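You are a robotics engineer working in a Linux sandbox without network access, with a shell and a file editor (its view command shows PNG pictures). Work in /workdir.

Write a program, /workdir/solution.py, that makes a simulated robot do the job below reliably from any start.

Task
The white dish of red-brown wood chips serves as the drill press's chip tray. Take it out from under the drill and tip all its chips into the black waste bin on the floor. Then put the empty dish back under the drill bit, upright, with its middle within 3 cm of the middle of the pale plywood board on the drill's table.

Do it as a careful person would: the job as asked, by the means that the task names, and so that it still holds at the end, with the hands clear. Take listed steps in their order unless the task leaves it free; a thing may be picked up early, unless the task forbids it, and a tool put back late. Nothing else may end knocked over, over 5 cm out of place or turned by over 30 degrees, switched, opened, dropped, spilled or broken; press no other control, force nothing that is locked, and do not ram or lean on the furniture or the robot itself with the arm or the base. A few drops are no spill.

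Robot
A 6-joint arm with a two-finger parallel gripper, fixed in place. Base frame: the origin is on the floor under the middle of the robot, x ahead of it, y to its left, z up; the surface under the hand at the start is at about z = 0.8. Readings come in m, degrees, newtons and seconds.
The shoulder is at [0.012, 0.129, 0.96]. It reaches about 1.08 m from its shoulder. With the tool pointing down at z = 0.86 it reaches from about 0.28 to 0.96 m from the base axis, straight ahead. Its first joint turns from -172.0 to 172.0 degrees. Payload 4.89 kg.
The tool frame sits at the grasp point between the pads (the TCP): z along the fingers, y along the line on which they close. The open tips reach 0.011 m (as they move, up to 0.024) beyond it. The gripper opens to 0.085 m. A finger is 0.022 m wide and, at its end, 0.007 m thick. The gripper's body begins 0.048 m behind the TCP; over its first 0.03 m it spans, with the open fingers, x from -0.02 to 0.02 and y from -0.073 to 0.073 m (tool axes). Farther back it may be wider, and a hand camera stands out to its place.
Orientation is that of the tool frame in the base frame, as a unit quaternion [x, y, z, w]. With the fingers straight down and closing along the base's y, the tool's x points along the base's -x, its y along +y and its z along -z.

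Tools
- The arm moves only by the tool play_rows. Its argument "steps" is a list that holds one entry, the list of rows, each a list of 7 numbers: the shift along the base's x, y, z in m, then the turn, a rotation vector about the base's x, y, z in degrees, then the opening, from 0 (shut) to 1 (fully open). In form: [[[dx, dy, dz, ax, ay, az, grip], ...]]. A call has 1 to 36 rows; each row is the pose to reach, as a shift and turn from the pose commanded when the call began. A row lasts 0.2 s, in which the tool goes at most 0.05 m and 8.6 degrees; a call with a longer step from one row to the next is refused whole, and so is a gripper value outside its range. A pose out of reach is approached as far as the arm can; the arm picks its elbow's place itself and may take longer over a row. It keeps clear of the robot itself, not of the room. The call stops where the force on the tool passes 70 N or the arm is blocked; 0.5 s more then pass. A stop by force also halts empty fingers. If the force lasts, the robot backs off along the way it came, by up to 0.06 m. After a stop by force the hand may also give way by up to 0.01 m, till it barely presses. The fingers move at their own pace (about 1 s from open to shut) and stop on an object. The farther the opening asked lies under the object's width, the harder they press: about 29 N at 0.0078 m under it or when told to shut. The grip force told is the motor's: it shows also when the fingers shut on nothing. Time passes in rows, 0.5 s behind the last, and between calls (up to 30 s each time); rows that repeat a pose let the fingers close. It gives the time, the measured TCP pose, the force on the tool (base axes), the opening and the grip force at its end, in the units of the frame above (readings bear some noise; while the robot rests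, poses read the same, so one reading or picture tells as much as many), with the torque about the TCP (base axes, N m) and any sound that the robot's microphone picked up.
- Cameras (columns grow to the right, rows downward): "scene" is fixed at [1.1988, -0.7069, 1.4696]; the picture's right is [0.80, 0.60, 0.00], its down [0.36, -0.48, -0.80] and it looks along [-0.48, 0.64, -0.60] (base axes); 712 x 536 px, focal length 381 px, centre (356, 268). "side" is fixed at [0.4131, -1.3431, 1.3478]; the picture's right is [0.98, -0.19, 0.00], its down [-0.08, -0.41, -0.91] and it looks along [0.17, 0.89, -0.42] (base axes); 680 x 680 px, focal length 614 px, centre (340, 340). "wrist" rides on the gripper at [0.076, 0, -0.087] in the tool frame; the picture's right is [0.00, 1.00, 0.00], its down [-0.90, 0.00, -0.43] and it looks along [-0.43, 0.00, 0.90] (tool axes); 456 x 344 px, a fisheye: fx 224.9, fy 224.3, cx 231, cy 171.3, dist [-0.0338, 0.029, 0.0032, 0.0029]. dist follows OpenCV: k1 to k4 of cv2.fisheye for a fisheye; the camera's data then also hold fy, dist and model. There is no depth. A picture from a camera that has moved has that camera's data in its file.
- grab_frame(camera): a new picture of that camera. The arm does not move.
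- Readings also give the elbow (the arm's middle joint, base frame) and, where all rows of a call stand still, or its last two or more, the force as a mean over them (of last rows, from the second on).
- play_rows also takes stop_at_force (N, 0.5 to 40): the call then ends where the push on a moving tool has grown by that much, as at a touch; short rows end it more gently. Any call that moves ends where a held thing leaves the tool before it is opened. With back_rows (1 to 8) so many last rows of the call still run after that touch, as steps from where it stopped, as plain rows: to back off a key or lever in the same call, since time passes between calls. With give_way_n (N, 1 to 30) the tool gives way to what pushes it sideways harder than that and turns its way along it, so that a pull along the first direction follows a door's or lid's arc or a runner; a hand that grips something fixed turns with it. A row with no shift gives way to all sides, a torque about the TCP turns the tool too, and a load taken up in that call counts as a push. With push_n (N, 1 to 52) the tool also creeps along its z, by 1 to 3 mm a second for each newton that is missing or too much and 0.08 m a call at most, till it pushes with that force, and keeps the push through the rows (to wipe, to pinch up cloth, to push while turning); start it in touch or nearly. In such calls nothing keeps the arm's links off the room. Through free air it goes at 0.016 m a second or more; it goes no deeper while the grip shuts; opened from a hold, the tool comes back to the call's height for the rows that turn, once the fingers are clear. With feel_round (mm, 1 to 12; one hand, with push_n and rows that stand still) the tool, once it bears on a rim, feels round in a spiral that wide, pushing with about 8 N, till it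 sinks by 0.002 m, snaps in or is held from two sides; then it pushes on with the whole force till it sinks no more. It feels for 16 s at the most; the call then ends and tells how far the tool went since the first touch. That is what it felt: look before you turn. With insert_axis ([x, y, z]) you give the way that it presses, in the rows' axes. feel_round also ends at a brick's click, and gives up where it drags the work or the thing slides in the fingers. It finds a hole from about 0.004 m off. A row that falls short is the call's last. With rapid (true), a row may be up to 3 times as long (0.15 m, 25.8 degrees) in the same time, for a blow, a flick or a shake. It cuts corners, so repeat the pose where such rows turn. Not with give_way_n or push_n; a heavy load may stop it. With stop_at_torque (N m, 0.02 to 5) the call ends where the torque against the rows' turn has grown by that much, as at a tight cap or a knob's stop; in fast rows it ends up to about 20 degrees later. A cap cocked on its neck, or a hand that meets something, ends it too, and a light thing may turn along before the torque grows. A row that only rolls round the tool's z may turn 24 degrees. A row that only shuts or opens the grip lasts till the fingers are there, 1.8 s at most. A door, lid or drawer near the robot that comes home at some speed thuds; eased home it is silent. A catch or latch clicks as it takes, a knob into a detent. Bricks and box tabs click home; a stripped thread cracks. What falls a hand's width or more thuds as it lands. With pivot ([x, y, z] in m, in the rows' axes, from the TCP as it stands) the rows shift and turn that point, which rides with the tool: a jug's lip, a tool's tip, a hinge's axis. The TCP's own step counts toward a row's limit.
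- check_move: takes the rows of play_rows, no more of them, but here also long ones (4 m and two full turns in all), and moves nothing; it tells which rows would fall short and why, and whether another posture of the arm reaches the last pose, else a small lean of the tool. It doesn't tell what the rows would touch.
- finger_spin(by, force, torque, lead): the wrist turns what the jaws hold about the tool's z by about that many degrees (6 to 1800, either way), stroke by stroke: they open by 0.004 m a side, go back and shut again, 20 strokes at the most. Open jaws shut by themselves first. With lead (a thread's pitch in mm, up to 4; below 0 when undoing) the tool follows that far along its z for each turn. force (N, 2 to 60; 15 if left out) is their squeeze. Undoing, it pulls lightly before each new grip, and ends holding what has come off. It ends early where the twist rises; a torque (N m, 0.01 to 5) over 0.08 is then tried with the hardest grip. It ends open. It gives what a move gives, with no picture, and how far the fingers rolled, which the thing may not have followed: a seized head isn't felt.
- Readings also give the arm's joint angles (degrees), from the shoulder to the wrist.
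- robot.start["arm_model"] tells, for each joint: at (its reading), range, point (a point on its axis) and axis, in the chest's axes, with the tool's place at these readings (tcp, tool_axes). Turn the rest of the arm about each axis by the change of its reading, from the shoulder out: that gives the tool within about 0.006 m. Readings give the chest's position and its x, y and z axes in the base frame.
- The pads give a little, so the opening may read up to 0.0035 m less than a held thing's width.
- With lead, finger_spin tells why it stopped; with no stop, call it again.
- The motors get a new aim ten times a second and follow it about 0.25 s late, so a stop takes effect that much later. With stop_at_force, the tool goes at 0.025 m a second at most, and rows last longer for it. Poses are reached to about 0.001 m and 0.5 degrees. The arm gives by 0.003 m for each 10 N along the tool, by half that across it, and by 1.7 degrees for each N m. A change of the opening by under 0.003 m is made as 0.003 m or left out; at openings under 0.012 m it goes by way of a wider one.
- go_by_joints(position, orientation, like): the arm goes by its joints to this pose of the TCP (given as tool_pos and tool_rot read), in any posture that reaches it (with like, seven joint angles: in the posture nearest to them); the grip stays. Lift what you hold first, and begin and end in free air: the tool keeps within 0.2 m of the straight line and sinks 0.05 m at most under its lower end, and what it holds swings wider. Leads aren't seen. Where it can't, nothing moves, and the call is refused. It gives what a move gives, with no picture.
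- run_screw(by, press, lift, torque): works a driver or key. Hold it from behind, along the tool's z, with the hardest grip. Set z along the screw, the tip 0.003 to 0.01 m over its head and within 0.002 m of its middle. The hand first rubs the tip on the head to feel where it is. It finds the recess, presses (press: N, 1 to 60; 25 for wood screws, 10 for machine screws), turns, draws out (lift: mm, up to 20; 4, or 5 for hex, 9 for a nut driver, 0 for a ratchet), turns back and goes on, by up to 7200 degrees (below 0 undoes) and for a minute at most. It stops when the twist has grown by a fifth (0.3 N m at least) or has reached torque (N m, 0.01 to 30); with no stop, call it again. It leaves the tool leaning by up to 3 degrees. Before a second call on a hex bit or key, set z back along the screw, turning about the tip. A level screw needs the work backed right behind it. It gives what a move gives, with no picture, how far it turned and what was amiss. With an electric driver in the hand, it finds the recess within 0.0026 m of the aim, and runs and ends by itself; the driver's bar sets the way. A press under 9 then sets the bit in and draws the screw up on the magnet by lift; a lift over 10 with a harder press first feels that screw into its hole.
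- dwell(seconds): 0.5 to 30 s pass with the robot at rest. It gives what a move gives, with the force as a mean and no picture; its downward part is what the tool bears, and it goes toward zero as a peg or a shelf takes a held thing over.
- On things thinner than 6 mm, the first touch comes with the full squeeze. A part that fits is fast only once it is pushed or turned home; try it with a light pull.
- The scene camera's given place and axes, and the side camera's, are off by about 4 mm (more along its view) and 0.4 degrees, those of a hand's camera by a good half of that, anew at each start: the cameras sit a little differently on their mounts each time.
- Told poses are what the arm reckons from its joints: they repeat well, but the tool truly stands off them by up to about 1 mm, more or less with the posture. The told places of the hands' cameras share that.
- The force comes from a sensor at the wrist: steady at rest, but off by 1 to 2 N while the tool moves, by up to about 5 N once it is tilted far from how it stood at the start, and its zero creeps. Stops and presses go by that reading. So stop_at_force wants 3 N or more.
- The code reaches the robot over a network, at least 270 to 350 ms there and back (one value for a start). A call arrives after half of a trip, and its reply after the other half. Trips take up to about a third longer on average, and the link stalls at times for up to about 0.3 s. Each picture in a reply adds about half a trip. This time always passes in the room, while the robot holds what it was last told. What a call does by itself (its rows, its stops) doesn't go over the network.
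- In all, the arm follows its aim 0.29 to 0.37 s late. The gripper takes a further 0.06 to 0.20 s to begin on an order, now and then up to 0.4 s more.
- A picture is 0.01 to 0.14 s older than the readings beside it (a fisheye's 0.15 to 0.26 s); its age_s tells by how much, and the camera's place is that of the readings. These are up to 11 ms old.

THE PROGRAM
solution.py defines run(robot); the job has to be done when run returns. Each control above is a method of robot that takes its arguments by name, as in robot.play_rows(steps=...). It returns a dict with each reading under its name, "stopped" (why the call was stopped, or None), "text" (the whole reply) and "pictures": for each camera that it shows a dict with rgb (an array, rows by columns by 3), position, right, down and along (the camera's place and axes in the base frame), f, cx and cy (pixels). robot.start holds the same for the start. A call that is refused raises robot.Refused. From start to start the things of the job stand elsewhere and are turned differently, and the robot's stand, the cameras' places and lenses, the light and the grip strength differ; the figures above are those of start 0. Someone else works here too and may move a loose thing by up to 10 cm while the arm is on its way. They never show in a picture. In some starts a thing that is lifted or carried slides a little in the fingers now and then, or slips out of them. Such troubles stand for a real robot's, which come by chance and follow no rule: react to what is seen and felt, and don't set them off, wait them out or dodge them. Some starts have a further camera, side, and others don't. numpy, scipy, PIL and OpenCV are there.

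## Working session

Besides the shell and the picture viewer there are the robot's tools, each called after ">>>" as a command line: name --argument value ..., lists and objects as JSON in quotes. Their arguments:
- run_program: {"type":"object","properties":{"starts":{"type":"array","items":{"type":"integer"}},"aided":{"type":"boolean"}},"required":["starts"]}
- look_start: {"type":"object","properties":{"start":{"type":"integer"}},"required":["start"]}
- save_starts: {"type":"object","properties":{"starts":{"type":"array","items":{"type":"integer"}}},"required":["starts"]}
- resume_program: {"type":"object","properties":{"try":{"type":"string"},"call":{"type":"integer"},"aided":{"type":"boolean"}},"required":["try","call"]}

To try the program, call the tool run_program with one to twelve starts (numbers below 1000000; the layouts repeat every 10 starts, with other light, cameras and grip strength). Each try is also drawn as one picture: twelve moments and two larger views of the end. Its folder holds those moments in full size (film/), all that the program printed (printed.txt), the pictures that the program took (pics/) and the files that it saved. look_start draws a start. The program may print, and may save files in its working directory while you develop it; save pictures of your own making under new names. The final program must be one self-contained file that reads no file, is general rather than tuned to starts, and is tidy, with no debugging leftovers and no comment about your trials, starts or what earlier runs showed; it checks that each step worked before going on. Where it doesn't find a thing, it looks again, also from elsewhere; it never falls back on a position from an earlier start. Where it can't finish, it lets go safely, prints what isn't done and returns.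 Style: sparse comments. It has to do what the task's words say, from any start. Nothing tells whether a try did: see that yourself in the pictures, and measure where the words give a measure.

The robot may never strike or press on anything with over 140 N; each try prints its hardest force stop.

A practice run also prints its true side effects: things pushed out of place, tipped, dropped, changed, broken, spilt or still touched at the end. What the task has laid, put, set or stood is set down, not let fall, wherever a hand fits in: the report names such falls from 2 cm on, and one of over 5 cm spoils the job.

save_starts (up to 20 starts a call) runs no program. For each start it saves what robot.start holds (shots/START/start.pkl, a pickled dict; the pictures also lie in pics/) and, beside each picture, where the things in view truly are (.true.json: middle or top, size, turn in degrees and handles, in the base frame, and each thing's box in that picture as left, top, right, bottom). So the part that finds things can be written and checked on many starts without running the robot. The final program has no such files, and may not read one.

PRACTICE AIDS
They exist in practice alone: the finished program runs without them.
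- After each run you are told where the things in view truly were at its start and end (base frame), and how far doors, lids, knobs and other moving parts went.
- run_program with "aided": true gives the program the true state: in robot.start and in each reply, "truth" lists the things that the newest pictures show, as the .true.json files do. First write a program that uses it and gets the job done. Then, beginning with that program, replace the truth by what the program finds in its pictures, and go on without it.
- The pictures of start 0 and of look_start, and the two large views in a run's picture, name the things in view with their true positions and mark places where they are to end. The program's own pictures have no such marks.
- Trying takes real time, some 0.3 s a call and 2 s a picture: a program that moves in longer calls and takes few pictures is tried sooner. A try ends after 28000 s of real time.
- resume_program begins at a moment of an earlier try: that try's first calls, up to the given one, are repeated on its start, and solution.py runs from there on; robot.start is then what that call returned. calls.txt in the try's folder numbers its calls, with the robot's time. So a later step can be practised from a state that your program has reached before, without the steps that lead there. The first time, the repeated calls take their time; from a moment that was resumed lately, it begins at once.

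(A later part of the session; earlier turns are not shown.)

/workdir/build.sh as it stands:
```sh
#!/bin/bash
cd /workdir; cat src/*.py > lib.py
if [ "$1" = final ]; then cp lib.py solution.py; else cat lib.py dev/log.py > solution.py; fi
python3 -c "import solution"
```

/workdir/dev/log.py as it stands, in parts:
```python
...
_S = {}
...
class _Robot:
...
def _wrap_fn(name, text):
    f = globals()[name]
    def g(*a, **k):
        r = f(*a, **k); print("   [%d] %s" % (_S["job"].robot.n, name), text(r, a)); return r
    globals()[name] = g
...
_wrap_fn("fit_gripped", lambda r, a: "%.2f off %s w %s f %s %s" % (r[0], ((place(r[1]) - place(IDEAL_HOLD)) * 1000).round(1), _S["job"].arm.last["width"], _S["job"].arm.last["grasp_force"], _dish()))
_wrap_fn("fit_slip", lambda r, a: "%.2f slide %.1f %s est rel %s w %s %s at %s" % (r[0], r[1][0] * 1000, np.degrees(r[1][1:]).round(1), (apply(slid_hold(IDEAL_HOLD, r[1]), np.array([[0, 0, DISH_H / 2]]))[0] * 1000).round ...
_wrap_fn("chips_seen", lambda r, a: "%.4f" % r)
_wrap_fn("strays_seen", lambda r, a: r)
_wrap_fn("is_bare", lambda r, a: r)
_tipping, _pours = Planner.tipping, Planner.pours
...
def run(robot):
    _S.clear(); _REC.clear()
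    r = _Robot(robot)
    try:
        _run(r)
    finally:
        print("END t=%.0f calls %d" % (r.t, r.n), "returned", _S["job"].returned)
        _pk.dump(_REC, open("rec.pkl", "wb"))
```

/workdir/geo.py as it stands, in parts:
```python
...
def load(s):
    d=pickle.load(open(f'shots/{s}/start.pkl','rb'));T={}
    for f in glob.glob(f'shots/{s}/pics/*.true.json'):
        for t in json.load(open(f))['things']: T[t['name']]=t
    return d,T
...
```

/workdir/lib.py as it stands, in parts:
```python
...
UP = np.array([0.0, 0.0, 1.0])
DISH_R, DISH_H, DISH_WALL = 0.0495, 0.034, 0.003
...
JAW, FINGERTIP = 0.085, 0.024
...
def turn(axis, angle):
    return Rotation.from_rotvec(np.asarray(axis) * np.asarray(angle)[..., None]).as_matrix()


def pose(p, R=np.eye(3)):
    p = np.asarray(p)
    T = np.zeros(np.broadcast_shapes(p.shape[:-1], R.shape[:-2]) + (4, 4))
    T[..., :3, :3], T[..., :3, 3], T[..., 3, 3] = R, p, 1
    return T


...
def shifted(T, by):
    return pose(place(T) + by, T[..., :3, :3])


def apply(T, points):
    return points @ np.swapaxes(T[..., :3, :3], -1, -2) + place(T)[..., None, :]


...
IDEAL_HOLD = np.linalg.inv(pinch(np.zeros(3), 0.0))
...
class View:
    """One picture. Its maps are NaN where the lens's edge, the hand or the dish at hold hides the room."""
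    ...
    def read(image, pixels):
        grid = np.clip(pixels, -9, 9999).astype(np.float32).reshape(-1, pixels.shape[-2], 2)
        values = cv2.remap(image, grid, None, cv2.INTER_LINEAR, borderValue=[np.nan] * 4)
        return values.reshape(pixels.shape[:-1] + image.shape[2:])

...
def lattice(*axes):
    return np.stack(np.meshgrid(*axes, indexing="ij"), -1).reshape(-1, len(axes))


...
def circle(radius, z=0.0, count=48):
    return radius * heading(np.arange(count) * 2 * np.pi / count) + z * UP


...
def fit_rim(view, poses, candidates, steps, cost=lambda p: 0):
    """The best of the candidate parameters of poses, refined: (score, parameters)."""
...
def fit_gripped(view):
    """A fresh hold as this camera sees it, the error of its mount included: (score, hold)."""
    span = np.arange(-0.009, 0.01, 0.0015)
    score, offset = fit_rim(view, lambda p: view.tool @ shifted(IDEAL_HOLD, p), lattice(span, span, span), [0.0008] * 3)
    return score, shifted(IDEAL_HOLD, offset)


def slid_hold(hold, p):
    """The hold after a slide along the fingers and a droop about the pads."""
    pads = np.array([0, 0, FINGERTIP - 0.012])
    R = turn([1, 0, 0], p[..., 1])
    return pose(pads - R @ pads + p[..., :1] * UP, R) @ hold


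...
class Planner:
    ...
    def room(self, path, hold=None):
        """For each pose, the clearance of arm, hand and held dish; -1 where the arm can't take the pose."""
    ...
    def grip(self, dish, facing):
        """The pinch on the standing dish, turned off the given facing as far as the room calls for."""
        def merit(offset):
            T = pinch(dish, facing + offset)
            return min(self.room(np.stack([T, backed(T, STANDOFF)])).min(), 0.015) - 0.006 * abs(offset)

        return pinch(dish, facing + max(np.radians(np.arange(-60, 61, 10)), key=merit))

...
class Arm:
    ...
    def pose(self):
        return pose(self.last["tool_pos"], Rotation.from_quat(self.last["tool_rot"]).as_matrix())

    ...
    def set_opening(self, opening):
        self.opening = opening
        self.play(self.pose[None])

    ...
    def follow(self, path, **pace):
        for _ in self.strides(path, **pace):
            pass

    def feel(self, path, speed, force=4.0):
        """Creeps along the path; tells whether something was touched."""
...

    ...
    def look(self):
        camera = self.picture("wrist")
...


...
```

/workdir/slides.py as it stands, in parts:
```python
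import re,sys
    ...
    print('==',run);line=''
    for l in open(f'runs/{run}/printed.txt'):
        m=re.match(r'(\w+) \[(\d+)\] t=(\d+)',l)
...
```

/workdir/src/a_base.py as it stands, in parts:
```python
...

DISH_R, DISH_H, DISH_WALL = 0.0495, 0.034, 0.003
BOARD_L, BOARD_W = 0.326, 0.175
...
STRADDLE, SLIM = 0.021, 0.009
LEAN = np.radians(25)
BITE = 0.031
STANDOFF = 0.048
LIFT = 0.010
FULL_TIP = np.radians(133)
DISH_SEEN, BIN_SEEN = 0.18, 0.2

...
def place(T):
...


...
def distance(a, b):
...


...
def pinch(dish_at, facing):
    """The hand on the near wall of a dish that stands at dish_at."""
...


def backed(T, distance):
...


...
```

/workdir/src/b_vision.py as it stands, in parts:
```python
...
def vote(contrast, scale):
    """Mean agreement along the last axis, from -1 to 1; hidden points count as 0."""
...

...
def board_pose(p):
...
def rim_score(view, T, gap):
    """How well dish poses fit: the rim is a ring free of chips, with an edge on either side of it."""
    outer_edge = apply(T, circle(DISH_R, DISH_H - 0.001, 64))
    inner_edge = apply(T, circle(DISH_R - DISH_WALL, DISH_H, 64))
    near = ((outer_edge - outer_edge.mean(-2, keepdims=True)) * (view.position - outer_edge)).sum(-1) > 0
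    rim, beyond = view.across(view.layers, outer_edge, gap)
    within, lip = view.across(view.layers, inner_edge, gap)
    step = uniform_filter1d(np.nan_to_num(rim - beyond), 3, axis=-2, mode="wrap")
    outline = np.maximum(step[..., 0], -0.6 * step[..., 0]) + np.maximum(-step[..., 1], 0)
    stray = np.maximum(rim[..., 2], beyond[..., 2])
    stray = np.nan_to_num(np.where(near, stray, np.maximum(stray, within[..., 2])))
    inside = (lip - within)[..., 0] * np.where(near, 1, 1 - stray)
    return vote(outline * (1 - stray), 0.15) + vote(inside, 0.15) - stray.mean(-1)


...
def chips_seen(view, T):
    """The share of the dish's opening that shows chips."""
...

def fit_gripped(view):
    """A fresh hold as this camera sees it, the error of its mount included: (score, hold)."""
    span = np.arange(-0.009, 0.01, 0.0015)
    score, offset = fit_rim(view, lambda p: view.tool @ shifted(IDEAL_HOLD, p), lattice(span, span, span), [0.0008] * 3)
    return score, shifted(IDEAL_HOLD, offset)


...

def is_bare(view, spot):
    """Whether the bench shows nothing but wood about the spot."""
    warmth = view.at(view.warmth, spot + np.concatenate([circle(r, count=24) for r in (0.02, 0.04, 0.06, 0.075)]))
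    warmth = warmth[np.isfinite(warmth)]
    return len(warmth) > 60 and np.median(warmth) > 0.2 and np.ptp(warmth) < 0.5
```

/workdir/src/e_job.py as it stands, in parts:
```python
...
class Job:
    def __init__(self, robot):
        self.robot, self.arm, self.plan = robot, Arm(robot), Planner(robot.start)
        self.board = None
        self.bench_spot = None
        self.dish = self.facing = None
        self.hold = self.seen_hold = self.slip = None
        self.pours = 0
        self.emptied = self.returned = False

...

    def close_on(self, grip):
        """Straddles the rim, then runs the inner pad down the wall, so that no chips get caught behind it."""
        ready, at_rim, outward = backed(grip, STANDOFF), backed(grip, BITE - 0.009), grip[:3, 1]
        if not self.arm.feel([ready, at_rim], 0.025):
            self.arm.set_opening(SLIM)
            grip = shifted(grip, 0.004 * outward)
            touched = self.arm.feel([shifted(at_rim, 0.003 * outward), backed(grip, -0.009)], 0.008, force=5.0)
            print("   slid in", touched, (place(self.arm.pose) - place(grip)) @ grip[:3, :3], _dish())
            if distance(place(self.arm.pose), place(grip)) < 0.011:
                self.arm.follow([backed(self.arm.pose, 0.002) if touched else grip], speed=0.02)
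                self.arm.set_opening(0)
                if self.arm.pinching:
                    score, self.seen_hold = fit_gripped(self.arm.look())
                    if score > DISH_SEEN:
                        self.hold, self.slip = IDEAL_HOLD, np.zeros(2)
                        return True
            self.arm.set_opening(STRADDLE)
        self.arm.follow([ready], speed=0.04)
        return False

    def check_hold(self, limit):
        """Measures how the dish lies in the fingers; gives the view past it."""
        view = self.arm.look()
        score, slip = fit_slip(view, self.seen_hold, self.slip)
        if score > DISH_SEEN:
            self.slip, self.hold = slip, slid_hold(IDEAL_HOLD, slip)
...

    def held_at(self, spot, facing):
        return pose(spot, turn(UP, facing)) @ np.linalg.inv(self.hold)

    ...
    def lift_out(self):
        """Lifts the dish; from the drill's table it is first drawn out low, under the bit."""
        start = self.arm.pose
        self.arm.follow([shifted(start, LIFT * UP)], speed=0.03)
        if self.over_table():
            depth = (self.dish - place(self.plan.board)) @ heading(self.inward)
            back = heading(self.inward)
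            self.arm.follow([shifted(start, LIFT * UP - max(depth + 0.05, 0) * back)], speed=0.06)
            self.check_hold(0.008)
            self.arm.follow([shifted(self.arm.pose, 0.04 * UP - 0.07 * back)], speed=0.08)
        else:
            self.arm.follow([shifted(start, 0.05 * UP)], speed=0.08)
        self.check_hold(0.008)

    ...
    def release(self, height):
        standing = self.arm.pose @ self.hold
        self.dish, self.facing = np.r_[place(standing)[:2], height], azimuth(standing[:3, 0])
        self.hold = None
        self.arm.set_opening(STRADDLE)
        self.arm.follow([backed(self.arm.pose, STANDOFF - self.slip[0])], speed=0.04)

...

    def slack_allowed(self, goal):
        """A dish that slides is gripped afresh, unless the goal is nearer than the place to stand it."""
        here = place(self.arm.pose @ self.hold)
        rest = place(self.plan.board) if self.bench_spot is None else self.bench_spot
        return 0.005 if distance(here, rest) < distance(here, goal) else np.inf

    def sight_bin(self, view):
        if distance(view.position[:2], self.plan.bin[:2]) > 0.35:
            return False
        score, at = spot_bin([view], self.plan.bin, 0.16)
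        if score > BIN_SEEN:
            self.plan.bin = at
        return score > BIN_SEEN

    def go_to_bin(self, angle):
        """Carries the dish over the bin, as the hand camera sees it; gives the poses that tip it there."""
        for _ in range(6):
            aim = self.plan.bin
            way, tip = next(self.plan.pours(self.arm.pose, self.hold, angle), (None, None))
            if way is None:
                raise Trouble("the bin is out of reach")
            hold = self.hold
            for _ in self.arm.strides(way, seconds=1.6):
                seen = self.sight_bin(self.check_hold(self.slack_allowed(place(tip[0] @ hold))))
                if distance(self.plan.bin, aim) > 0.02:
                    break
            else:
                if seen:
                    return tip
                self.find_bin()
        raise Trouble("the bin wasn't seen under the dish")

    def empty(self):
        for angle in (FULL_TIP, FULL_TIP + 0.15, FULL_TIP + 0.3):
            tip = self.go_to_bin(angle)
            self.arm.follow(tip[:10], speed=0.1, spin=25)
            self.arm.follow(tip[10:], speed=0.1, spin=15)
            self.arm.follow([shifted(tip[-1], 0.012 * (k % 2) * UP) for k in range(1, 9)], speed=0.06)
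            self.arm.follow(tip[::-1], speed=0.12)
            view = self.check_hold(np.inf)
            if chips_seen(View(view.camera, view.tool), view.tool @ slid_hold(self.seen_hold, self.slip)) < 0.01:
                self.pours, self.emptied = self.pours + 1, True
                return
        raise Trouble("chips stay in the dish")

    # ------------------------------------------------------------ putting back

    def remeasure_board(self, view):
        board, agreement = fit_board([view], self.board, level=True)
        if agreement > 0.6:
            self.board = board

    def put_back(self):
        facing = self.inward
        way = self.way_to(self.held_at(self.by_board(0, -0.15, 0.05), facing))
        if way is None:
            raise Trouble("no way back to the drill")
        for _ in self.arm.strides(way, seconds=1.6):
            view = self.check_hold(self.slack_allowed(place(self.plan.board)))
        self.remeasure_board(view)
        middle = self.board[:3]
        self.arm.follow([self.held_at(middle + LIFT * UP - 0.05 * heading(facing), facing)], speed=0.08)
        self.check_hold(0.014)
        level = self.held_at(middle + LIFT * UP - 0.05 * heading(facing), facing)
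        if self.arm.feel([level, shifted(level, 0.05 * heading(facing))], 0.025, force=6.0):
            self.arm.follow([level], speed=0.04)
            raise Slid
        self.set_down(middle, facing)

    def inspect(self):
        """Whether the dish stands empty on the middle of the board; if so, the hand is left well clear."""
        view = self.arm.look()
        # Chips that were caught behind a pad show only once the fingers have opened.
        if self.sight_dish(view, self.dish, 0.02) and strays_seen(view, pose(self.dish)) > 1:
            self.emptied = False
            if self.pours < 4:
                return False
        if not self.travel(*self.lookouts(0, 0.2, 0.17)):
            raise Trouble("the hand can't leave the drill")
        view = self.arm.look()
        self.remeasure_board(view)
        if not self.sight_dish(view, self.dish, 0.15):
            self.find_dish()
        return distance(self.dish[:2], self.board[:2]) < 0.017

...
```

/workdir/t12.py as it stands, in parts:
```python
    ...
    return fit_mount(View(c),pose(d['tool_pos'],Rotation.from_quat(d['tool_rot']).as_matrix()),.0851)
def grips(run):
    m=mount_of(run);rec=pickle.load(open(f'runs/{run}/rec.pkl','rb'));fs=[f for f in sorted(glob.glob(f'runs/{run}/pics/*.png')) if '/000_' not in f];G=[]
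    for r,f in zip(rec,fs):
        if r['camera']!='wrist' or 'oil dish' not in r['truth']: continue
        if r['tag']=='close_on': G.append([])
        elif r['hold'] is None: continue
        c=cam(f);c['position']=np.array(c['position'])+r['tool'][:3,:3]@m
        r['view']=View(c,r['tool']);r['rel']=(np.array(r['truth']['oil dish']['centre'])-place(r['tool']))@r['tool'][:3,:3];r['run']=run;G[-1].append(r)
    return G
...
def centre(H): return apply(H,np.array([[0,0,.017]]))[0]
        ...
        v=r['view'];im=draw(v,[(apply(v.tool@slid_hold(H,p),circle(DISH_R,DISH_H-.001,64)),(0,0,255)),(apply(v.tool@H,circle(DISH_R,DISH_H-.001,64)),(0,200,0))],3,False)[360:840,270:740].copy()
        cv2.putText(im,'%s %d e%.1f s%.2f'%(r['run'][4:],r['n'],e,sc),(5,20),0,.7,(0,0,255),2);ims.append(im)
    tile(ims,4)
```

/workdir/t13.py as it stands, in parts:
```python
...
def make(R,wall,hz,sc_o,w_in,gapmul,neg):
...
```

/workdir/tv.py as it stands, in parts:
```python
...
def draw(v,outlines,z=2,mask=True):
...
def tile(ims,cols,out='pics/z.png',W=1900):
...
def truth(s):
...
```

```bash
cat /tmp/bash_jobs.1000/94fb74b4503a/stdout /tmp/bash_jobs.1000/94fb74b4503a/stderr; free -m; top -bn1 | head -12
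```

```text
droop -0.27 1.66 [-8.1 -4.2  2.6  3.2] sc [0.05 0.14 0.35] droop [-3.3  2.7] grip [ 0.08 -0.9   0.5   0.43] [0.94 1.2  1.59 0.04]
               total        used        free      shared  buff/cache   available
Mem:            3984        2369        1676          13         125        1615
Swap:              0           0           0
top - 10:54:21 up  3:47,  0 users,  load average: 3.29, 3.35, 1.90
Tasks: 83 total, 2 running, 81 sleep, 0 d-sleep, 0 stopped, 0 zombie
%Cpu(s): 48.8 us,  4.9 sy,  0.0 ni, 46.3 id,  0.0 wa,  0.0 hi,  0.0 si,  0.0 st 
MiB Mem :   3984.7 total,   1673.4 free,   2372.0 used,    126.6 buff/cache     
MiB Swap:      0.0 total,      0.0 free,      0.0 used.   1612.7 avail Mem 

  PID USER      PR  NI    VIRT    RES    SHR S  %CPU  %MEM     TIME+ COMMAND
 3145 agent     20   0 2556508   2.0g  16268 R 104.0  52.2   3:17.92 python3.13
    1 root      10 -10   65964  13416  10076 S   0.0   0.3   0:44.71 process_a+
    2 root      20   0       0      0      0 S   0.0   0.0   0:00.00 kthreadd
    3 root      20   0       0      0      0 S   0.0   0.0   0:00.00 pool_work+
    4 root       0 -20       0      0      0 I   0.0   0.0   0:00.00 kworker/R+
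```

```bash
kill -- -$(cat /tmp/bash_jobs.1000/94fb74b4503a/pid); cd /workdir && python3 - <<'E'
s=open('t12.py').read()
s=s.replace("r['view']=View(c,r['tool']);","r['view']=v=View(c,r['tool']);slim(v);")
s=s.replace("def grips(run):","def slim(v):\n    v.layers=v.layers[:300,:300].copy();v.pale=v.bright=v.warmth=v.chips=None;v.camera['rgb']=None;v.camera['file']=None\ndef grips(run):")
open('t12.py','w').write(s)
E
(OMP_NUM_THREADS=1 timeout 500 python3 t13.py 0 & OMP_NUM_THREADS=1 timeout 500 python3 t13.py 1; wait)
```

```text
base -0.45 1.78 [-8.4 -4.9  2.5  6.4] sc [0.12 0.19 0.36] droop [-6.5  6.4] grip [ 0.08 -0.9   0.5   0.43] [0.94 1.2  1.59 0.04]
droop -0.27 1.66 [-8.1 -4.2  2.6  3.2] sc [0.05 0.14 0.35] droop [-3.3  2.7] grip [ 0.08 -0.9   0.5   0.43] [0.94 1.2  1.59 0.04]
R49 -0.36 1.76 [-8.3 -5.4  2.8  3. ] sc [0.06 0.15 0.36] droop [-3.8  3. ] grip [ 1.17 -0.28 -0.98  0.44] [0.95 1.18 1.57 0.04]
R50 -0.37 1.66 [-8.3 -4.1  2.6  3.5] sc [0.06 0.15 0.35] droop [-3.5  0.7] grip [-0.98 -1.5   1.93  0.43] [0.94 1.19 1.64 0.04]
noin -0.49 1.62 [-5.7 -4.2  2.4  3. ] sc [0.16 0.2  0.3 ] droop [-3.3  1.1] grip [ 0.52  0.04 -1.83  0.35] [1.03 1.25 2.34 0.04]
sc3 -0.57 1.76 [-8.8 -4.8  2.4  2.8] sc [0.09 0.13 0.24] droop [-3.3  0.5] grip [ 0.38 -0.29 -1.    0.29] [0.92 1.16 1.63 0.04]
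wall -0.28 1.49 [-8.  -3.4  2.4  3.7] sc [0.06 0.16 0.37] droop [-5.9  1.7] grip [ 0.9  -0.73 -0.35  0.45] [0.95 1.41 1.81 0.05]
hz -0.5 1.83 [-8.2 -5.   2.6  3. ] sc [0.06 0.14 0.34] droop [-4.8  4.2] grip [-0.6  -3.21  3.55  0.39] [1.17 2.26 3.04 0.05]
```

```bash
cd /workdir && cat > t14.py <<'E'
from t13 import *
lib.rim_score=make(.0495,.004,.001,.15,.6,1,.6);bad=[]
for g in G:
    s0,H=fit_gripped(g[0]['view']);last=np.zeros(2);w=[]
    for r in g[1::2]:
        v=r['view'];cand=lattice(np.arange(-0.002,0.03,0.001),np.radians(np.arange(-8,6,1)))
        sc,p=fit_rim(v,lambda p:v.tool@slid_hold(H,p),cand,[0.0005,0.008],lambda p:np.abs(p[:,0]-last[0])*2+np.abs(p[:,1]))
        if sc>.15: last=p
        e=(centre(slid_hold(H,last))-centre(H)-(r['rel']-g[0]['rel']))[2]*1000;w.append((abs(e),r,H,p,e,sc,g[0]))
    if w: bad.append(max(w,key=lambda b:b[0]))
bad.sort(key=lambda b:-b[0]);ims=[]
for _,r,H,p,e,sc,r0 in bad[:4]:
    for rr,pp in((r0,p*0),(r,p)):
        v=rr['view'];rec=[x['n'] for x in pickle.load(open(f"runs/{rr['run']}/rec.pkl",'rb'))];fs=[f for f in sorted(glob.glob(f"runs/{rr['run']}/pics/*.png")) if '/000_' not in f]
        v.camera['rgb']=cv2.imread(fs[rec.index(rr['n'])])[...,::-1]
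        Ht=shifted(IDEAL_HOLD,rr['rel']-centre(IDEAL_HOLD))
        im=draw(v,[(apply(v.tool@slid_hold(H,pp),circle(DISH_R,DISH_H-.001,64)),(0,0,255)),(apply(v.tool@Ht,circle(DISH_R,DISH_H-.001,64)),(255,0,0))],3,False)[340:840,270:740].copy()
        cv2.putText(im,'%s %d e%.1f s%.2f'%(rr['run'][4:],rr['n'],e,sc),(5,20),0,.7,(0,0,255),2);ims.append(im)
tile(ims,4)
E
timeout 500 python3 t14.py
```

```text
(no output)
```

View /workdir/pics/z.png

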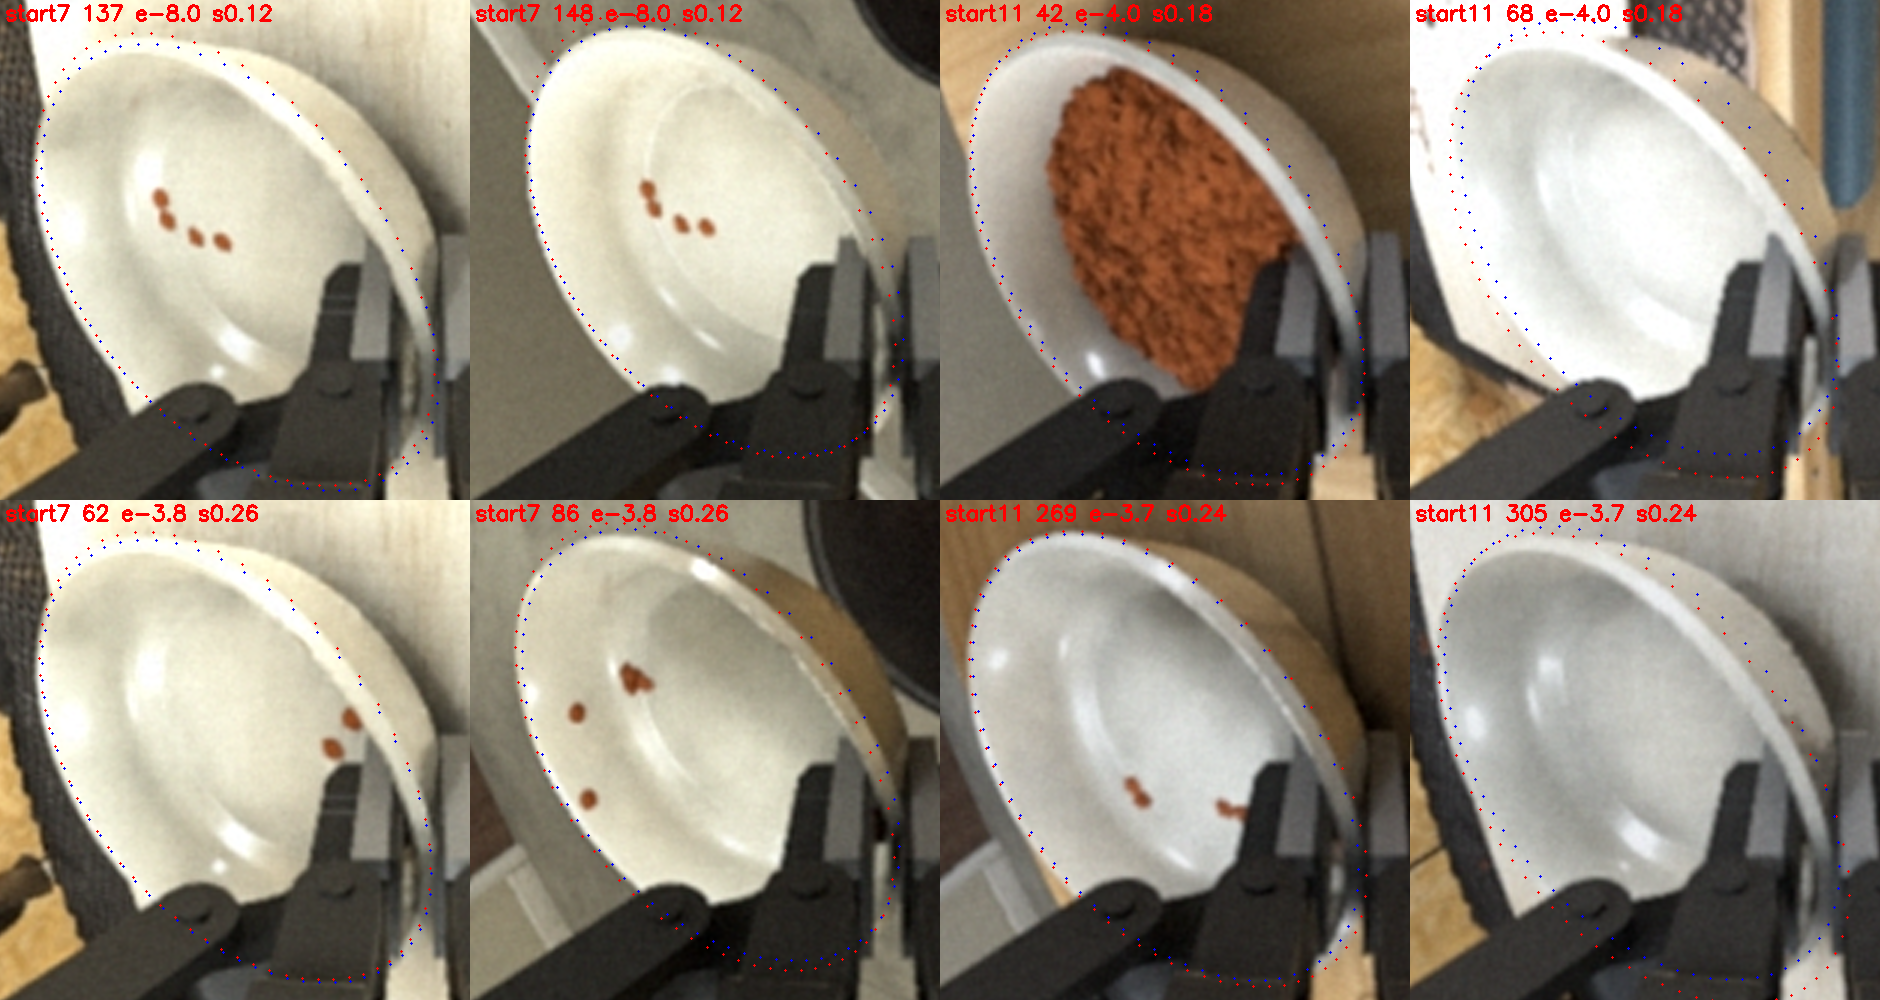

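```bash
cd /workdir && cat > t14.py <<'E'
from t13 import *
def sh(p,H):
    pads = np.array([0, 0, FINGERTIP - 0.012])
    R = turn([1, 0, 0], p[..., 1])@turn([0,1,0],p[...,2])
    return pose(pads - R @ pads + p[..., :1] * UP, R) @ H
def ev(name,rs,cost,off):
    lib.rim_score=rs;E=[];H=shifted(IDEAL_HOLD,np.array(off))
    for g in G:
        last=np.zeros(3)
        for r in g[0::2]:
            v=r['view'];cand=lattice(np.arange(-0.002,0.03,0.0015),np.radians(np.arange(-6,5,2)),np.radians(np.arange(-6,7,2)))
            sc,p=fit_rim(v,lambda p:v.tool@sh(p,H),cand,[0.0007,0.015,0.015],lambda p:np.abs(p[:,0]-last[0])*cost[0]+np.abs(p[:,1:])@cost[1:])
            if sc>.15: last=p
            E.append(((centre(sh(last,IDEAL_HOLD))-r['rel'])[2]*1000,sc,*last[1:]))
    E=np.array(E);print(name,E[:,0].mean().round(2),E[:,0].std().round(2),np.percentile(E[:,0],[0,2,98,100]).round(1),'sc',np.percentile(E[:,1],[0,5,50]).round(2),'droop',np.degrees(np.percentile(E[:,2],[0,50,100])).round(1),'roll',np.degrees(np.percentile(E[:,3],[0,50,100])).round(1),flush=True)
V={'a':((.0495,.003,.001,.15,1,1,.6),(2,.7,.5),(0,0,0)),'b':((.0495,.004,.001,.15,.6,1,.6),(2,.7,.5),(0,0,0)),
'c':((.05,.0035,.001,.15,.6,1,.3),(2,.7,.5),(0,-.0005,0)),'d':((.05,.0035,.0015,.15,.3,1,.3),(2,.7,.5),(0,-.0005,0)),
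'e':((.05,.0035,.001,.15,.6,1.3,.3),(2,1.5,1),(0,-.0005,0)),'f':((.0495,.0035,.0005,.15,.6,1,.3),(2,1.5,1),(0,-.001,0))}
for k in list(V)[int(sys.argv[1])::2]: ev(k,make(*V[k][0]),*V[k][1:])
E
(OMP_NUM_THREADS=1 timeout 550 python3 t14.py 0 & OMP_NUM_THREADS=1 timeout 550 python3 t14.py 1; wait)
```

```text
a 0.04 1.76 [-6.3 -3.2  3.7  4.4] sc [0.09 0.24 0.36] droop [-4.7  0.   4.4] roll [-4.1  0.   5.1]
b 0.08 1.63 [-5.6 -2.7  3.7  4.9] sc [0.17 0.23 0.37] droop [-3.1  0.2  2.4] roll [-4.6  0.   4.3]
c -0.04 1.64 [-4.5 -3.3  3.7  4.4] sc [0.11 0.22 0.34] droop [-4.2 -0.2  2.1] roll [-2.6  0.   4.6]
d -1.26 1.72 [-7.  -4.2  2.4  4.7] sc [0.14 0.21 0.33] droop [-2.5  0.   4.1] roll [-3.7  0.   3. ]
f 1.85 1.71 [-3.4 -0.6  5.5  8.4] sc [0.14 0.22 0.36] droop [-3.6  0.   2.2] roll [-2.6  0.   2.9]
e 0.27 1.75 [-4.2 -3.   4.   5.4] sc [0.09 0.22 0.34] droop [-3.1  0.   1.1] roll [-1.1  0.   4.1]
```

```bash
cd /workdir && python3 - <<'E'
def sub(f,a,b,n=1):
    s=open(f).read();assert s.count(a)>=1,(f,a);open(f,'w').write(s.replace(a,b) if n==0 else s.replace(a,b,n))
def between(f,a,b,new):
    s=open(f).read();i=s.index(a);j=s.index(b,i);open(f,'w').write(s[:i]+new+s[j:])
B='src/a_base.py';V='src/b_vision.py';J='src/e_job.py';L='dev/log.py'
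sub(B,'BITE = 0.031\nSTANDOFF = 0.048','BITE = 0.027  # leaves the chips room to run out under the fingertip\nSTANDOFF = 0.044')
sub(B,'np.radians(133)','np.radians(150)')
sub(B,'DISH_R, DISH_H, DISH_WALL = 0.0495, 0.034, 0.003','DISH_R, DISH_H, DISH_WALL, DISH_LIP = 0.0495, 0.034, 0.003, 0.004')
sub(V,'circle(DISH_R - DISH_WALL, DISH_H, 64)','circle(DISH_R - DISH_LIP, DISH_H, 64)')
sub(V,'+ vote(inside, 0.15)','+ 0.6 * vote(inside, 0.15)')
between(V,'def fit_gripped(','def is_bare(','''def slid_hold(p):
    """The hold after a slide along the fingers, and a droop and a roll about the pads."""
    pads = np.array([0, 0, FINGERTIP - 0.012])
    R = turn([1, 0, 0], p[..., 1]) @ turn([0, 1, 0], p[..., 2])
    return pose(pads - R @ pads + p[..., :1] * UP, R) @ IDEAL_HOLD


def fit_slip(view, last_slide):
    """How the dish has moved in the fingers: (score, [slide, droop, roll])."""
    angles = np.radians(np.arange(-6, 7, 2))
    return fit_rim(view, lambda p: view.tool @ slid_hold(p), lattice(np.arange(-0.002, 0.03, 0.0015), angles, angles),
                   [0.0007, 0.015, 0.015], lambda p: np.abs(p - [last_slide, 0, 0]) @ [2.0, 0.7, 0.5])


''')
sub(J,"self.hold = self.seen_hold = self.slip = None","self.hold, self.slide = None, 0.0")
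between(J,"    def close_on(","    def held_at(",'''    def close_on(self, grip):
        """Straddles the rim, then runs the inner pad down the wall, so that no chips get caught behind it."""
        ready, at_rim, outward = backed(grip, STANDOFF), backed(grip, BITE - 0.009), 0.003 * grip[:3, 1]
        if not self.arm.feel([ready, at_rim], 0.025):
            self.arm.set_opening(SLIM)
            if not self.arm.feel([shifted(at_rim, outward), shifted(grip, outward)], 0.012, force=5.0):
                self.arm.set_opening(0)
                if self.arm.pinching and fit_slip(self.arm.look(), 0.0)[0] > HOLD_SEEN:
                    self.hold, self.slide = IDEAL_HOLD, 0.0
                    return True
            self.arm.set_opening(STRADDLE)
        self.arm.follow([ready], speed=0.04)
        return False

    def check_hold(self, limit):
        """Measures how the dish lies in the fingers; gives the view past it."""
        view = self.arm.look()
        score, slip = fit_slip(view, self.slide)
        if score > HOLD_SEEN:
            self.hold, self.slide = slid_hold(slip), slip[0]
        if self.slide > limit:
            raise Slid
        return View(view.camera, view.tool, self.hold)

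''')
sub(B,'DISH_SEEN, BIN_SEEN = 0.18, 0.2','DISH_SEEN, HOLD_SEEN, BIN_SEEN = 0.18, 0.14, 0.2\nSOME_SLIDE, MUCH_SLIDE = 0.006, 0.012')
sub(J,"self.check_hold(0.008)","self.check_hold(SOME_SLIDE)",0)
sub(J,"self.check_hold(0.014)","self.check_hold(MUCH_SLIDE)")
sub(J,"STANDOFF - self.slip[0]","STANDOFF - self.slide")
sub(J,"view.tool @ slid_hold(self.seen_hold, self.slip)","view.tool @ self.hold")
between(J,"    def slack_allowed(","    def sight_bin(","")
sub(J,"            hold = self.hold\n","")
sub(J,"self.check_hold(self.slack_allowed(place(tip[0] @ hold)))","self.check_hold(SOME_SLIDE)")
sub(J,"self.check_hold(self.slack_allowed(place(self.plan.board)))","self.check_hold(SOME_SLIDE if self.bench_is_nearer() else np.inf)")
sub(J,"    def put_back(self):",'''    def bench_is_nearer(self):
        here = place(self.arm.pose @ self.hold)
        return self.bench_spot is not None and distance(here, self.bench_spot) + 0.12 < distance(here, self.board[:3])

    def put_back(self):''')
sub(J,"for angle in (FULL_TIP, FULL_TIP + 0.15, FULL_TIP + 0.3):","for angle in FULL_TIP + np.radians([0, 10, 20]):")
sub(J,"            self.emptied = False\n","            self.emptied, self.facing = False, self.facing + np.radians(35)\n")
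s=open(L).read()
import re
s=re.sub(r'_wrap_fn\("fit_gripped".*\n','',s)
s=s.replace("slid_hold(IDEAL_HOLD, r[1])","slid_hold(r[1])")
s=s.replace('_wrap_fn("is_bare"','_wrap_fn("fit_mount", lambda r, a: r * 1000)\n_wrap_fn("is_bare"')
s=s.replace('r = f(*a, **k); print("   [%d] %s" % (_S["job"].robot.n, name)','r = f(*a, **k); print("   [%d] %s" % (_S["robot"].n, name)')
s=s.replace("    r = _Robot(robot)\n","    r = _S['robot'] = _Robot(robot)\n    import sys; out = sys.stdout; sys.stdout = open('log.txt', 'w')\n")
s=s.replace('        _pk.dump(','        sys.stdout.close(); sys.stdout = out\n        print("".join(l for l in open("log.txt") if l.startswith(("END", "Not", "The")) or "strays" in l))\n        _pk.dump(')
open(L,'w').write(s)
E
sed -i 's/printed.txt/log.txt/' slides.py
./build.sh; sed -i 's/^    spot=j.by_board.*/    print(*out);continue\n&/' t7.py; python3 t7.py | cut -c1-200
cat > t15.py <<'E'
from tv import *
class R: pass
for s in range(10):
    d,T=load(s);r=R();r.start=d;j=Job(r);k=j.plan;tb,tn,td=truth(s);k.board=board_pose(tb);k.bin=tn
    print(s,[(o,float((k.room(np.stack([backed(pinch(tb[:3],j.inward+np.radians(o)),x) for x in (0,STANDOFF)])).min()*1000).round())) for o in (-60,-45,-35,-20,0,20,35,45,60)])
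E
python3 t15.py
```

```text
0 [-0.     0.     0.001] [0.09] [-0.119  0.041] 0 0.14 0 0.11 [1, 1, 1, 1, 1] 0.0 pour 0.64 0.7 0.5 back 0.64
1 [ 0.001 -0.     0.   ] [0.044] [-0.029 -0.028] 0 0.15 0 0.11 [1, 1, 1, 1, 1] 0.0 pour 1.04 0.66 0.3 back 1.04
2 [-0.  0.  0.] [0.238] [ 0.076 -0.017] 0 0.17 0 0.11 [1, 1, 1, 1, 1] 0.0 pour 0.55 0.82 0.9 back 0.55
3 [-0.  0.  0.] [0.386] [-0.073  0.009] 0 0.48 0 0.11 [1, 1, 1, 1, 1] 0.0 pour 0.68 0.78 0.8 back 0.68
4 [-0.001  0.     0.   ] [0.205] [ 0.022 -0.029] 0 0.25 0 0.11 [1, 1, 1, 1, 1] 0.0 pour 0.82 0.62 0.3 back 0.82
5 [-0. -0.  0.] [0.182] [-0.096  0.031] 0 0.08 0 0.11 [1, 1, 1, 1, 1] 0.0 pour 0.59 0.74 0.5 back 0.59
6 [-0.     0.    -0.001] [0.495] [0.061 0.006] 0 0.46 0 0.11 [1, 1, 1, 1, 1] 0.0 pour 0.83 0.58 0.1 back 0.83
7 [ 0. -0.  0.] [0.22] [-0.089  0.038] 0 0.31 0 0.11 [1, 1, 1, 1, 1] 0.0 pour 0.79 0.66 0.4 back 0.79
8 [ 0. -0. -0.] [0.171] [-0.005 -0.002] 0 0.07 0 0.11 [1, 1, 1, 1, 1] 0.0 pour 0.77 0.78 1.2 back 0.77
9 [ 0.  0. -0.] [0.404] [-0.018 -0.005] 0 0.5 0 0.11 [1, 1, 1, 1, 1] 0.0 pour 0.97 0.7 0.9 back 0.97
0 [(-60, 12.0), (-45, 16.0), (-35, 24.0), (-20, 24.0), (0, 24.0), (20, 24.0), (35, 1.0), (45, -7.0), (60, -1000.0)]
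1 [(-60, 12.0), (-45, 16.0), (-35, 24.0), (-20, 24.0), (0, 24.0), (20, 24.0), (35, 1.0), (45, -7.0), (60, -1000.0)]
2 [(-60, 12.0), (-45, 16.0), (-35, 24.0), (-20, 24.0), (0, 24.0), (20, 24.0), (35, 1.0), (45, -7.0), (60, -1000.0)]
3 [(-60, 12.0), (-45, 16.0), (-35, 24.0), (-20, 24.0), (0, 24.0), (20, 24.0), (35, 1.0), (45, -7.0), (60, -1000.0)]
4 [(-60, 12.0), (-45, 16.0), (-35, 24.0), (-20, 24.0), (0, 24.0), (20, 24.0), (35, 1.0), (45, -7.0), (60, -1000.0)]
5 [(-60, 12.0), (-45, 16.0), (-35, 24.0), (-20, 24.0), (0, 24.0), (20, 24.0), (35, 1.0), (45, -7.0), (60, -1000.0)]
6 [(-60, 12.0), (-45, 16.0), (-35, 24.0), (-20, 24.0), (0, 24.0), (20, 24.0), (35, 1.0), (45, -7.0), (60, -1000.0)]
7 [(-60, 12.0), (-45, 16.0), (-35, 24.0), (-20, 24.0), (0, 24.0), (20, 24.0), (35, 1.0), (45, -7.0), (60, -1000.0)]
8 [(-60, 12.0), (-45, 16.0), (-35, 24.0), (-20, 24.0), (0, 24.0), (20, 24.0), (35, 1.0), (45, -7.0), (60, -7.0)]
9 [(-60, 12.0), (-45, 16.0), (-35, 24.0), (-20, 24.0), (0, 24.0), (20, 24.0), (35, 1.0), (45, -7.0), (60, -1000.0)]
```

```bash
cd /workdir && python3 - <<'E'
def sub(f,a,b,n=1):
    s=open(f).read();assert s.count(a)>=1,(f,a);open(f,'w').write(s.replace(a,b) if n==0 else s.replace(a,b,n))
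def between(f,a,b,new):
    s=open(f).read();i=s.index(a);j=s.index(b,i);open(f,'w').write(s[:i]+new+s[j:])
B='src/a_base.py';V='src/b_vision.py';J='src/e_job.py';L='dev/log.py'
sub(B,'FULL_TIP = np.radians(150)','TIPS = np.radians([133, 150])')
sub(J,"self.facing + np.radians(35)","self.facing - np.radians(35)")
between(J,"    def empty(self","    # ------------------------------------------------------------ putting back",'''    def empty(self):
        for angle in TIPS:
            tip = self.go_to_bin(angle)
            self.arm.follow(tip[:10], speed=0.1, spin=25)
            self.arm.follow(tip[10:], speed=0.1, spin=15)
            self.arm.follow([shifted(tip[-1], 0.012 * (k % 2) * UP) for k in range(1, 9)], speed=0.06)
            self.pours += 1
            self.arm.follow(tip[::-1], speed=0.12)
            view = self.check_hold(np.inf)
            if chips_seen(View(view.camera, view.tool), view.tool @ self.hold) < 0.0003:
                break
        self.emptied = True

''')
sub(J,"self.pours < 4","self.pours < 6")
E
sed -i 's/FULL_TIP/TIPS[0]/' t7.py; ./build.sh
```

```text
(no output)
```

>>> run_program --starts '[3,6,9,7]' --aided true

```text
start 3: the program ran to its end; ended at 281 s after 120 calls; force stops 0; side effects: none; picture: runs/010_start3/film.png
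truly, at the start (base frame, m): oil dish middle [0.68, 0.572, 0.999], turned -102.0 degrees; waste bin middle [0.734, -0.341, 0.175], turned -66.0 degrees; plywood backer board top [0.725, 0.514, 0.982], turned -45.0 degrees
truly, at the end (base frame, m): oil dish middle [0.728, 0.516, 0.999], turned -69.0 degrees; waste bin middle [0.734, -0.341, 0.175], turned -66.0 degrees; plywood backer board top [0.727, 0.515, 0.982], turned -45.0 degrees; drill chuck middle [0.742, 0.531, 1.181], turned to 0.0 degrees (shut 0.0, open 360.0); drill press switch middle [0.678, 0.477, 1.332], turned to -25.0 degrees (shut -25.0, open 25.0); quill lock lever middle [0.681, 0.576, 1.28], turned to 70.0 degrees (shut 0.0, open 70.0); drill quill middle [0.742, 0.531, 1.289], slid to 0.0 (shut 0.0, open 0.06); plywood board middle [0.727, 0.514, 0.978], turned -45.0 degrees; grip mat middle [0.742, 0.509, 0.972], its own corners [[0.503, 0.56, 0.972], [0.787, 0.277, 0.972], [0.943, 0.415, 0.972], [0.714, 0.771, 0.972]], 100% lying open; drill press table middle [0.743, 0.522, 0.954], slid to 0.0 (shut 0.0, open 0.04); feed handle middle [0.853, 0.491, 1.327], turned to 0.0 degrees (shut 0.0, open 170.0)
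truly, parts that move: drill press switch turns from -25 (shut) to 25 (open) degrees: -25 at the start, -25 to -25 on the way, -25 at the end; drill quill slides from 0 (shut) to 60 (open) mm: 0 at the start, 0 to 0 on the way, 0 at the end; quill lock lever turns from 0 (shut) to 70 (open) degrees: 70 at the start, 70 to 70 on the way, 70 at the end; drill chuck turns from 0 (shut) to 360 (open) degrees: 0 at the start, 0 to 0 on the way, 0 at the end; feed handle turns from 0 (shut) to 170 (open) degrees: 0 at the start, 0 to 0 on the way, 0 at the end; drill press table slides from 0 (shut) to 40 (open) mm: 0 at the start, 0 to 0 on the way, 0 at the end; table crank turns from 0 (shut) to 1800 (open) degrees: 0 at the start, 0 to 0 on the way, 0 at the end; support roller turns from 0 (shut) to 360 (open) degrees: -0 at the start, -0 to -0 on the way, -0 at the end
   [61] strays_seen 32
   [118] strays_seen 0
END t=280 calls 120 returned True

start 6: the program ran to its end; ended at 240 s after 102 calls; force stops 0; side effects: none; picture: runs/010_start6/film.png
truly, at the start (base frame, m): oil dish middle [0.702, 0.475, 0.999], turned -84.0 degrees; waste bin middle [0.61, -0.323, 0.175], turned -5.0 degrees; plywood backer board top [0.655, 0.514, 0.982], turned -45.0 degrees
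truly, at the end (base frame, m): oil dish middle [0.654, 0.513, 0.999], turned -49.0 degrees; waste bin middle [0.61, -0.323, 0.175], turned -5.0 degrees; plywood backer board top [0.654, 0.513, 0.982], turned -45.0 degrees; drill chuck middle [0.672, 0.531, 1.181], turned to 0.0 degrees (shut 0.0, open 360.0); drill press switch middle [0.608, 0.477, 1.332], turned to -25.0 degrees (shut -25.0, open 25.0); quill lock lever middle [0.61, 0.576, 1.28], turned to 70.0 degrees (shut 0.0, open 70.0); drill quill middle [0.672, 0.531, 1.289], slid to 0.0 (shut 0.0, open 0.06); plywood board middle [0.655, 0.512, 0.978], turned -45.0 degrees; grip mat middle [0.672, 0.509, 0.972], its own corners [[0.432, 0.56, 0.972], [0.716, 0.277, 0.972], [0.872, 0.415, 0.972], [0.643, 0.771, 0.972]], 100% lying open; drill press table middle [0.672, 0.522, 0.954], slid to 0.0 (shut 0.0, open 0.04); feed handle middle [0.782, 0.491, 1.327], turned to 0.0 degrees (shut 0.0, open 170.0)
truly, parts that move: drill press switch turns from -25 (shut) to 25 (open) degrees: -25 at the start, -25 to -25 on the way, -25 at the end; quill lock lever turns from 0 (shut) to 70 (open) degrees: 70 at the start, 70 to 70 on the way, 70 at the end; drill quill slides from 0 (shut) to 60 (open) mm: 0 at the start, 0 to 0 on the way, 0 at the end; drill chuck turns from 0 (shut) to 360 (open) degrees: 0 at the start, 0 to 0 on the way, 0 at the end; feed handle turns from 0 (shut) to 170 (open) degrees: 0 at the start, 0 to 0 on the way, 0 at the end; drill press table slides from 0 (shut) to 40 (open) mm: 0 at the start, 0 to 0 on the way, 0 at the end; support roller turns from 0 (shut) to 360 (open) degrees: -0 at the start, -0 to -0 on the way, -0 at the end; table crank turns from 0 (shut) to 1800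 (open) degrees: 0 at the start, 0 to 0 on the way, 0 at the end
   [49] strays_seen 22
   [100] strays_seen 0
END t=239 calls 102 returned True

start 9: the program ran to its end; ended at 421 s after 201 calls; force stops 0; side effects: none; picture: runs/010_start9/film.png
truly, at the start (base frame, m): oil dish middle [0.745, 0.487, 0.999], turned -30.0 degrees; waste bin middle [0.869, -0.471, 0.175], turned -89.0 degrees; plywood backer board top [0.761, 0.478, 0.982], turned -45.0 degrees
truly, at the end (base frame, m): oil dish middle [0.759, 0.479, 0.999], turned 35.0 degrees; waste bin middle [0.869, -0.471, 0.175], turned -89.0 degrees; plywood backer board top [0.76, 0.478, 0.982], turned -45.0 degrees; drill chuck middle [0.778, 0.495, 1.181], turned to 0.0 degrees (shut 0.0, open 360.0); drill press switch middle [0.714, 0.441, 1.332], turned to -25.0 degrees (shut -25.0, open 25.0); quill lock lever middle [0.716, 0.541, 1.28], turned to 70.0 degrees (shut 0.0, open 70.0); drill quill middle [0.778, 0.495, 1.289], slid to 0.0 (shut 0.0, open 0.06); plywood board middle [0.761, 0.477, 0.978], turned -45.0 degrees; grip mat middle [0.778, 0.474, 0.972], its own corners [[0.539, 0.525, 0.972], [0.822, 0.242, 0.972], [0.978, 0.38, 0.972], [0.749, 0.736, 0.972]], 100% lying open; drill press table middle [0.778, 0.487, 0.954], slid to 0.0 (shut 0.0, open 0.04); feed handle middle [0.888, 0.456, 1.327], turned to 0.0 degrees (shut 0.0, open 170.0)
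truly, parts that move: drill press switch turns from -25 (shut) to 25 (open) degrees: -25 at the start, -25 to -25 on the way, -25 at the end; quill lock lever turns from 0 (shut) to 70 (open) degrees: 70 at the start, 70 to 70 on the way, 70 at the end; drill chuck turns from 0 (shut) to 360 (open) degrees: 0 at the start, 0 to 0 on the way, 0 at the end; drill quill slides from 0 (shut) to 60 (open) mm: 0 at the start, 0 to 0 on the way, 0 at the end; feed handle turns from 0 (shut) to 170 (open) degrees: 0 at the start, 0 to 0 on the way, 0 at the end; drill press table slides from 0 (shut) to 40 (open) mm: 0 at the start, 0 to 0 on the way, 0 at the end; table crank turns from 0 (shut) to 1800 (open) degrees: 0 at the start, 0 to 0 on the way, 0 at the end; support roller turns from 0 (shut) to 360 (open) degrees: -0 at the start, -0 to -0 on the way, -0 at the end
   [143] strays_seen 12
   [199] strays_seen 0
END t=420 calls 201 returned True

start 7: the program ran to its end; ended at 675 s after 315 calls; force stops 0; side effects: none; picture: runs/010_start7/film.png
truly, at the start (base frame, m): oil dish middle [0.654, 0.568, 0.999], turned -135.0 degrees; waste bin middle [0.665, -0.124, 0.175], turned 160.0 degrees; plywood backer board top [0.69, 0.478, 0.982], turned -45.0 degrees; drill press switch middle [0.643, 0.441, 1.332], turned to -25.0 degrees (shut -25.0, open 25.0)
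truly, at the end (base frame, m): oil dish middle [0.693, 0.477, 0.999], turned -124.0 degrees; waste bin middle [0.665, -0.124, 0.175], turned 160.0 degrees; plywood backer board top [0.691, 0.478, 0.982], turned -45.0 degrees; drill chuck middle [0.707, 0.495, 1.181], turned to 0.0 degrees (shut 0.0, open 360.0); drill press switch middle [0.643, 0.441, 1.332], turned to -25.0 degrees (shut -25.0, open 25.0); quill lock lever middle [0.646, 0.54, 1.28], turned to 70.0 degrees (shut 0.0, open 70.0); drill quill middle [0.707, 0.495, 1.289], slid to 0.0 (shut 0.0, open 0.06); plywood board middle [0.691, 0.477, 0.978], turned -45.0 degrees; grip mat middle [0.707, 0.473, 0.972], its own corners [[0.468, 0.525, 0.972], [0.752, 0.241, 0.972], [0.908, 0.38, 0.972], [0.679, 0.735, 0.972]], 100% lying open; drill press table middle [0.708, 0.487, 0.954], slid to 0.0 (shut 0.0, open 0.04); feed handle middle [0.817, 0.455, 1.327], turned to 0.0 degrees (shut 0.0, open 170.0)
truly, parts that move: drill press switch turns from -25 (shut) to 25 (open) degrees: -25 at the start, -25 to -25 on the way, -25 at the end; quill lock lever turns from 0 (shut) to 70 (open) degrees: 70 at the start, 70 to 70 on the way, 70 at the end; drill quill slides from 0 (shut) to 60 (open) mm: 0 at the start, 0 to 0 on the way, 0 at the end; drill chuck turns from 0 (shut) to 360 (open) degrees: 0 at the start, 0 to 0 on the way, 0 at the end; feed handle turns from 0 (shut) to 170 (open) degrees: 0 at the start, 0 to 0 on the way, 0 at the end; drill press table slides from 0 (shut) to 40 (open) mm: 0 at the start, 0 to 0 on the way, 0 at the end; table crank turns from 0 (shut) to 1800 (open) degrees: 0 at the start, 0 to 0.1 on the way, 0.1 at the end; support roller turns from 0 (shut) to 360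 (open) degrees: -0 at the start, -0 to -0 on the way, -0 at the end
   [97] strays_seen 8
   [313] strays_seen 0
END t=674 calls 315 returned True
```

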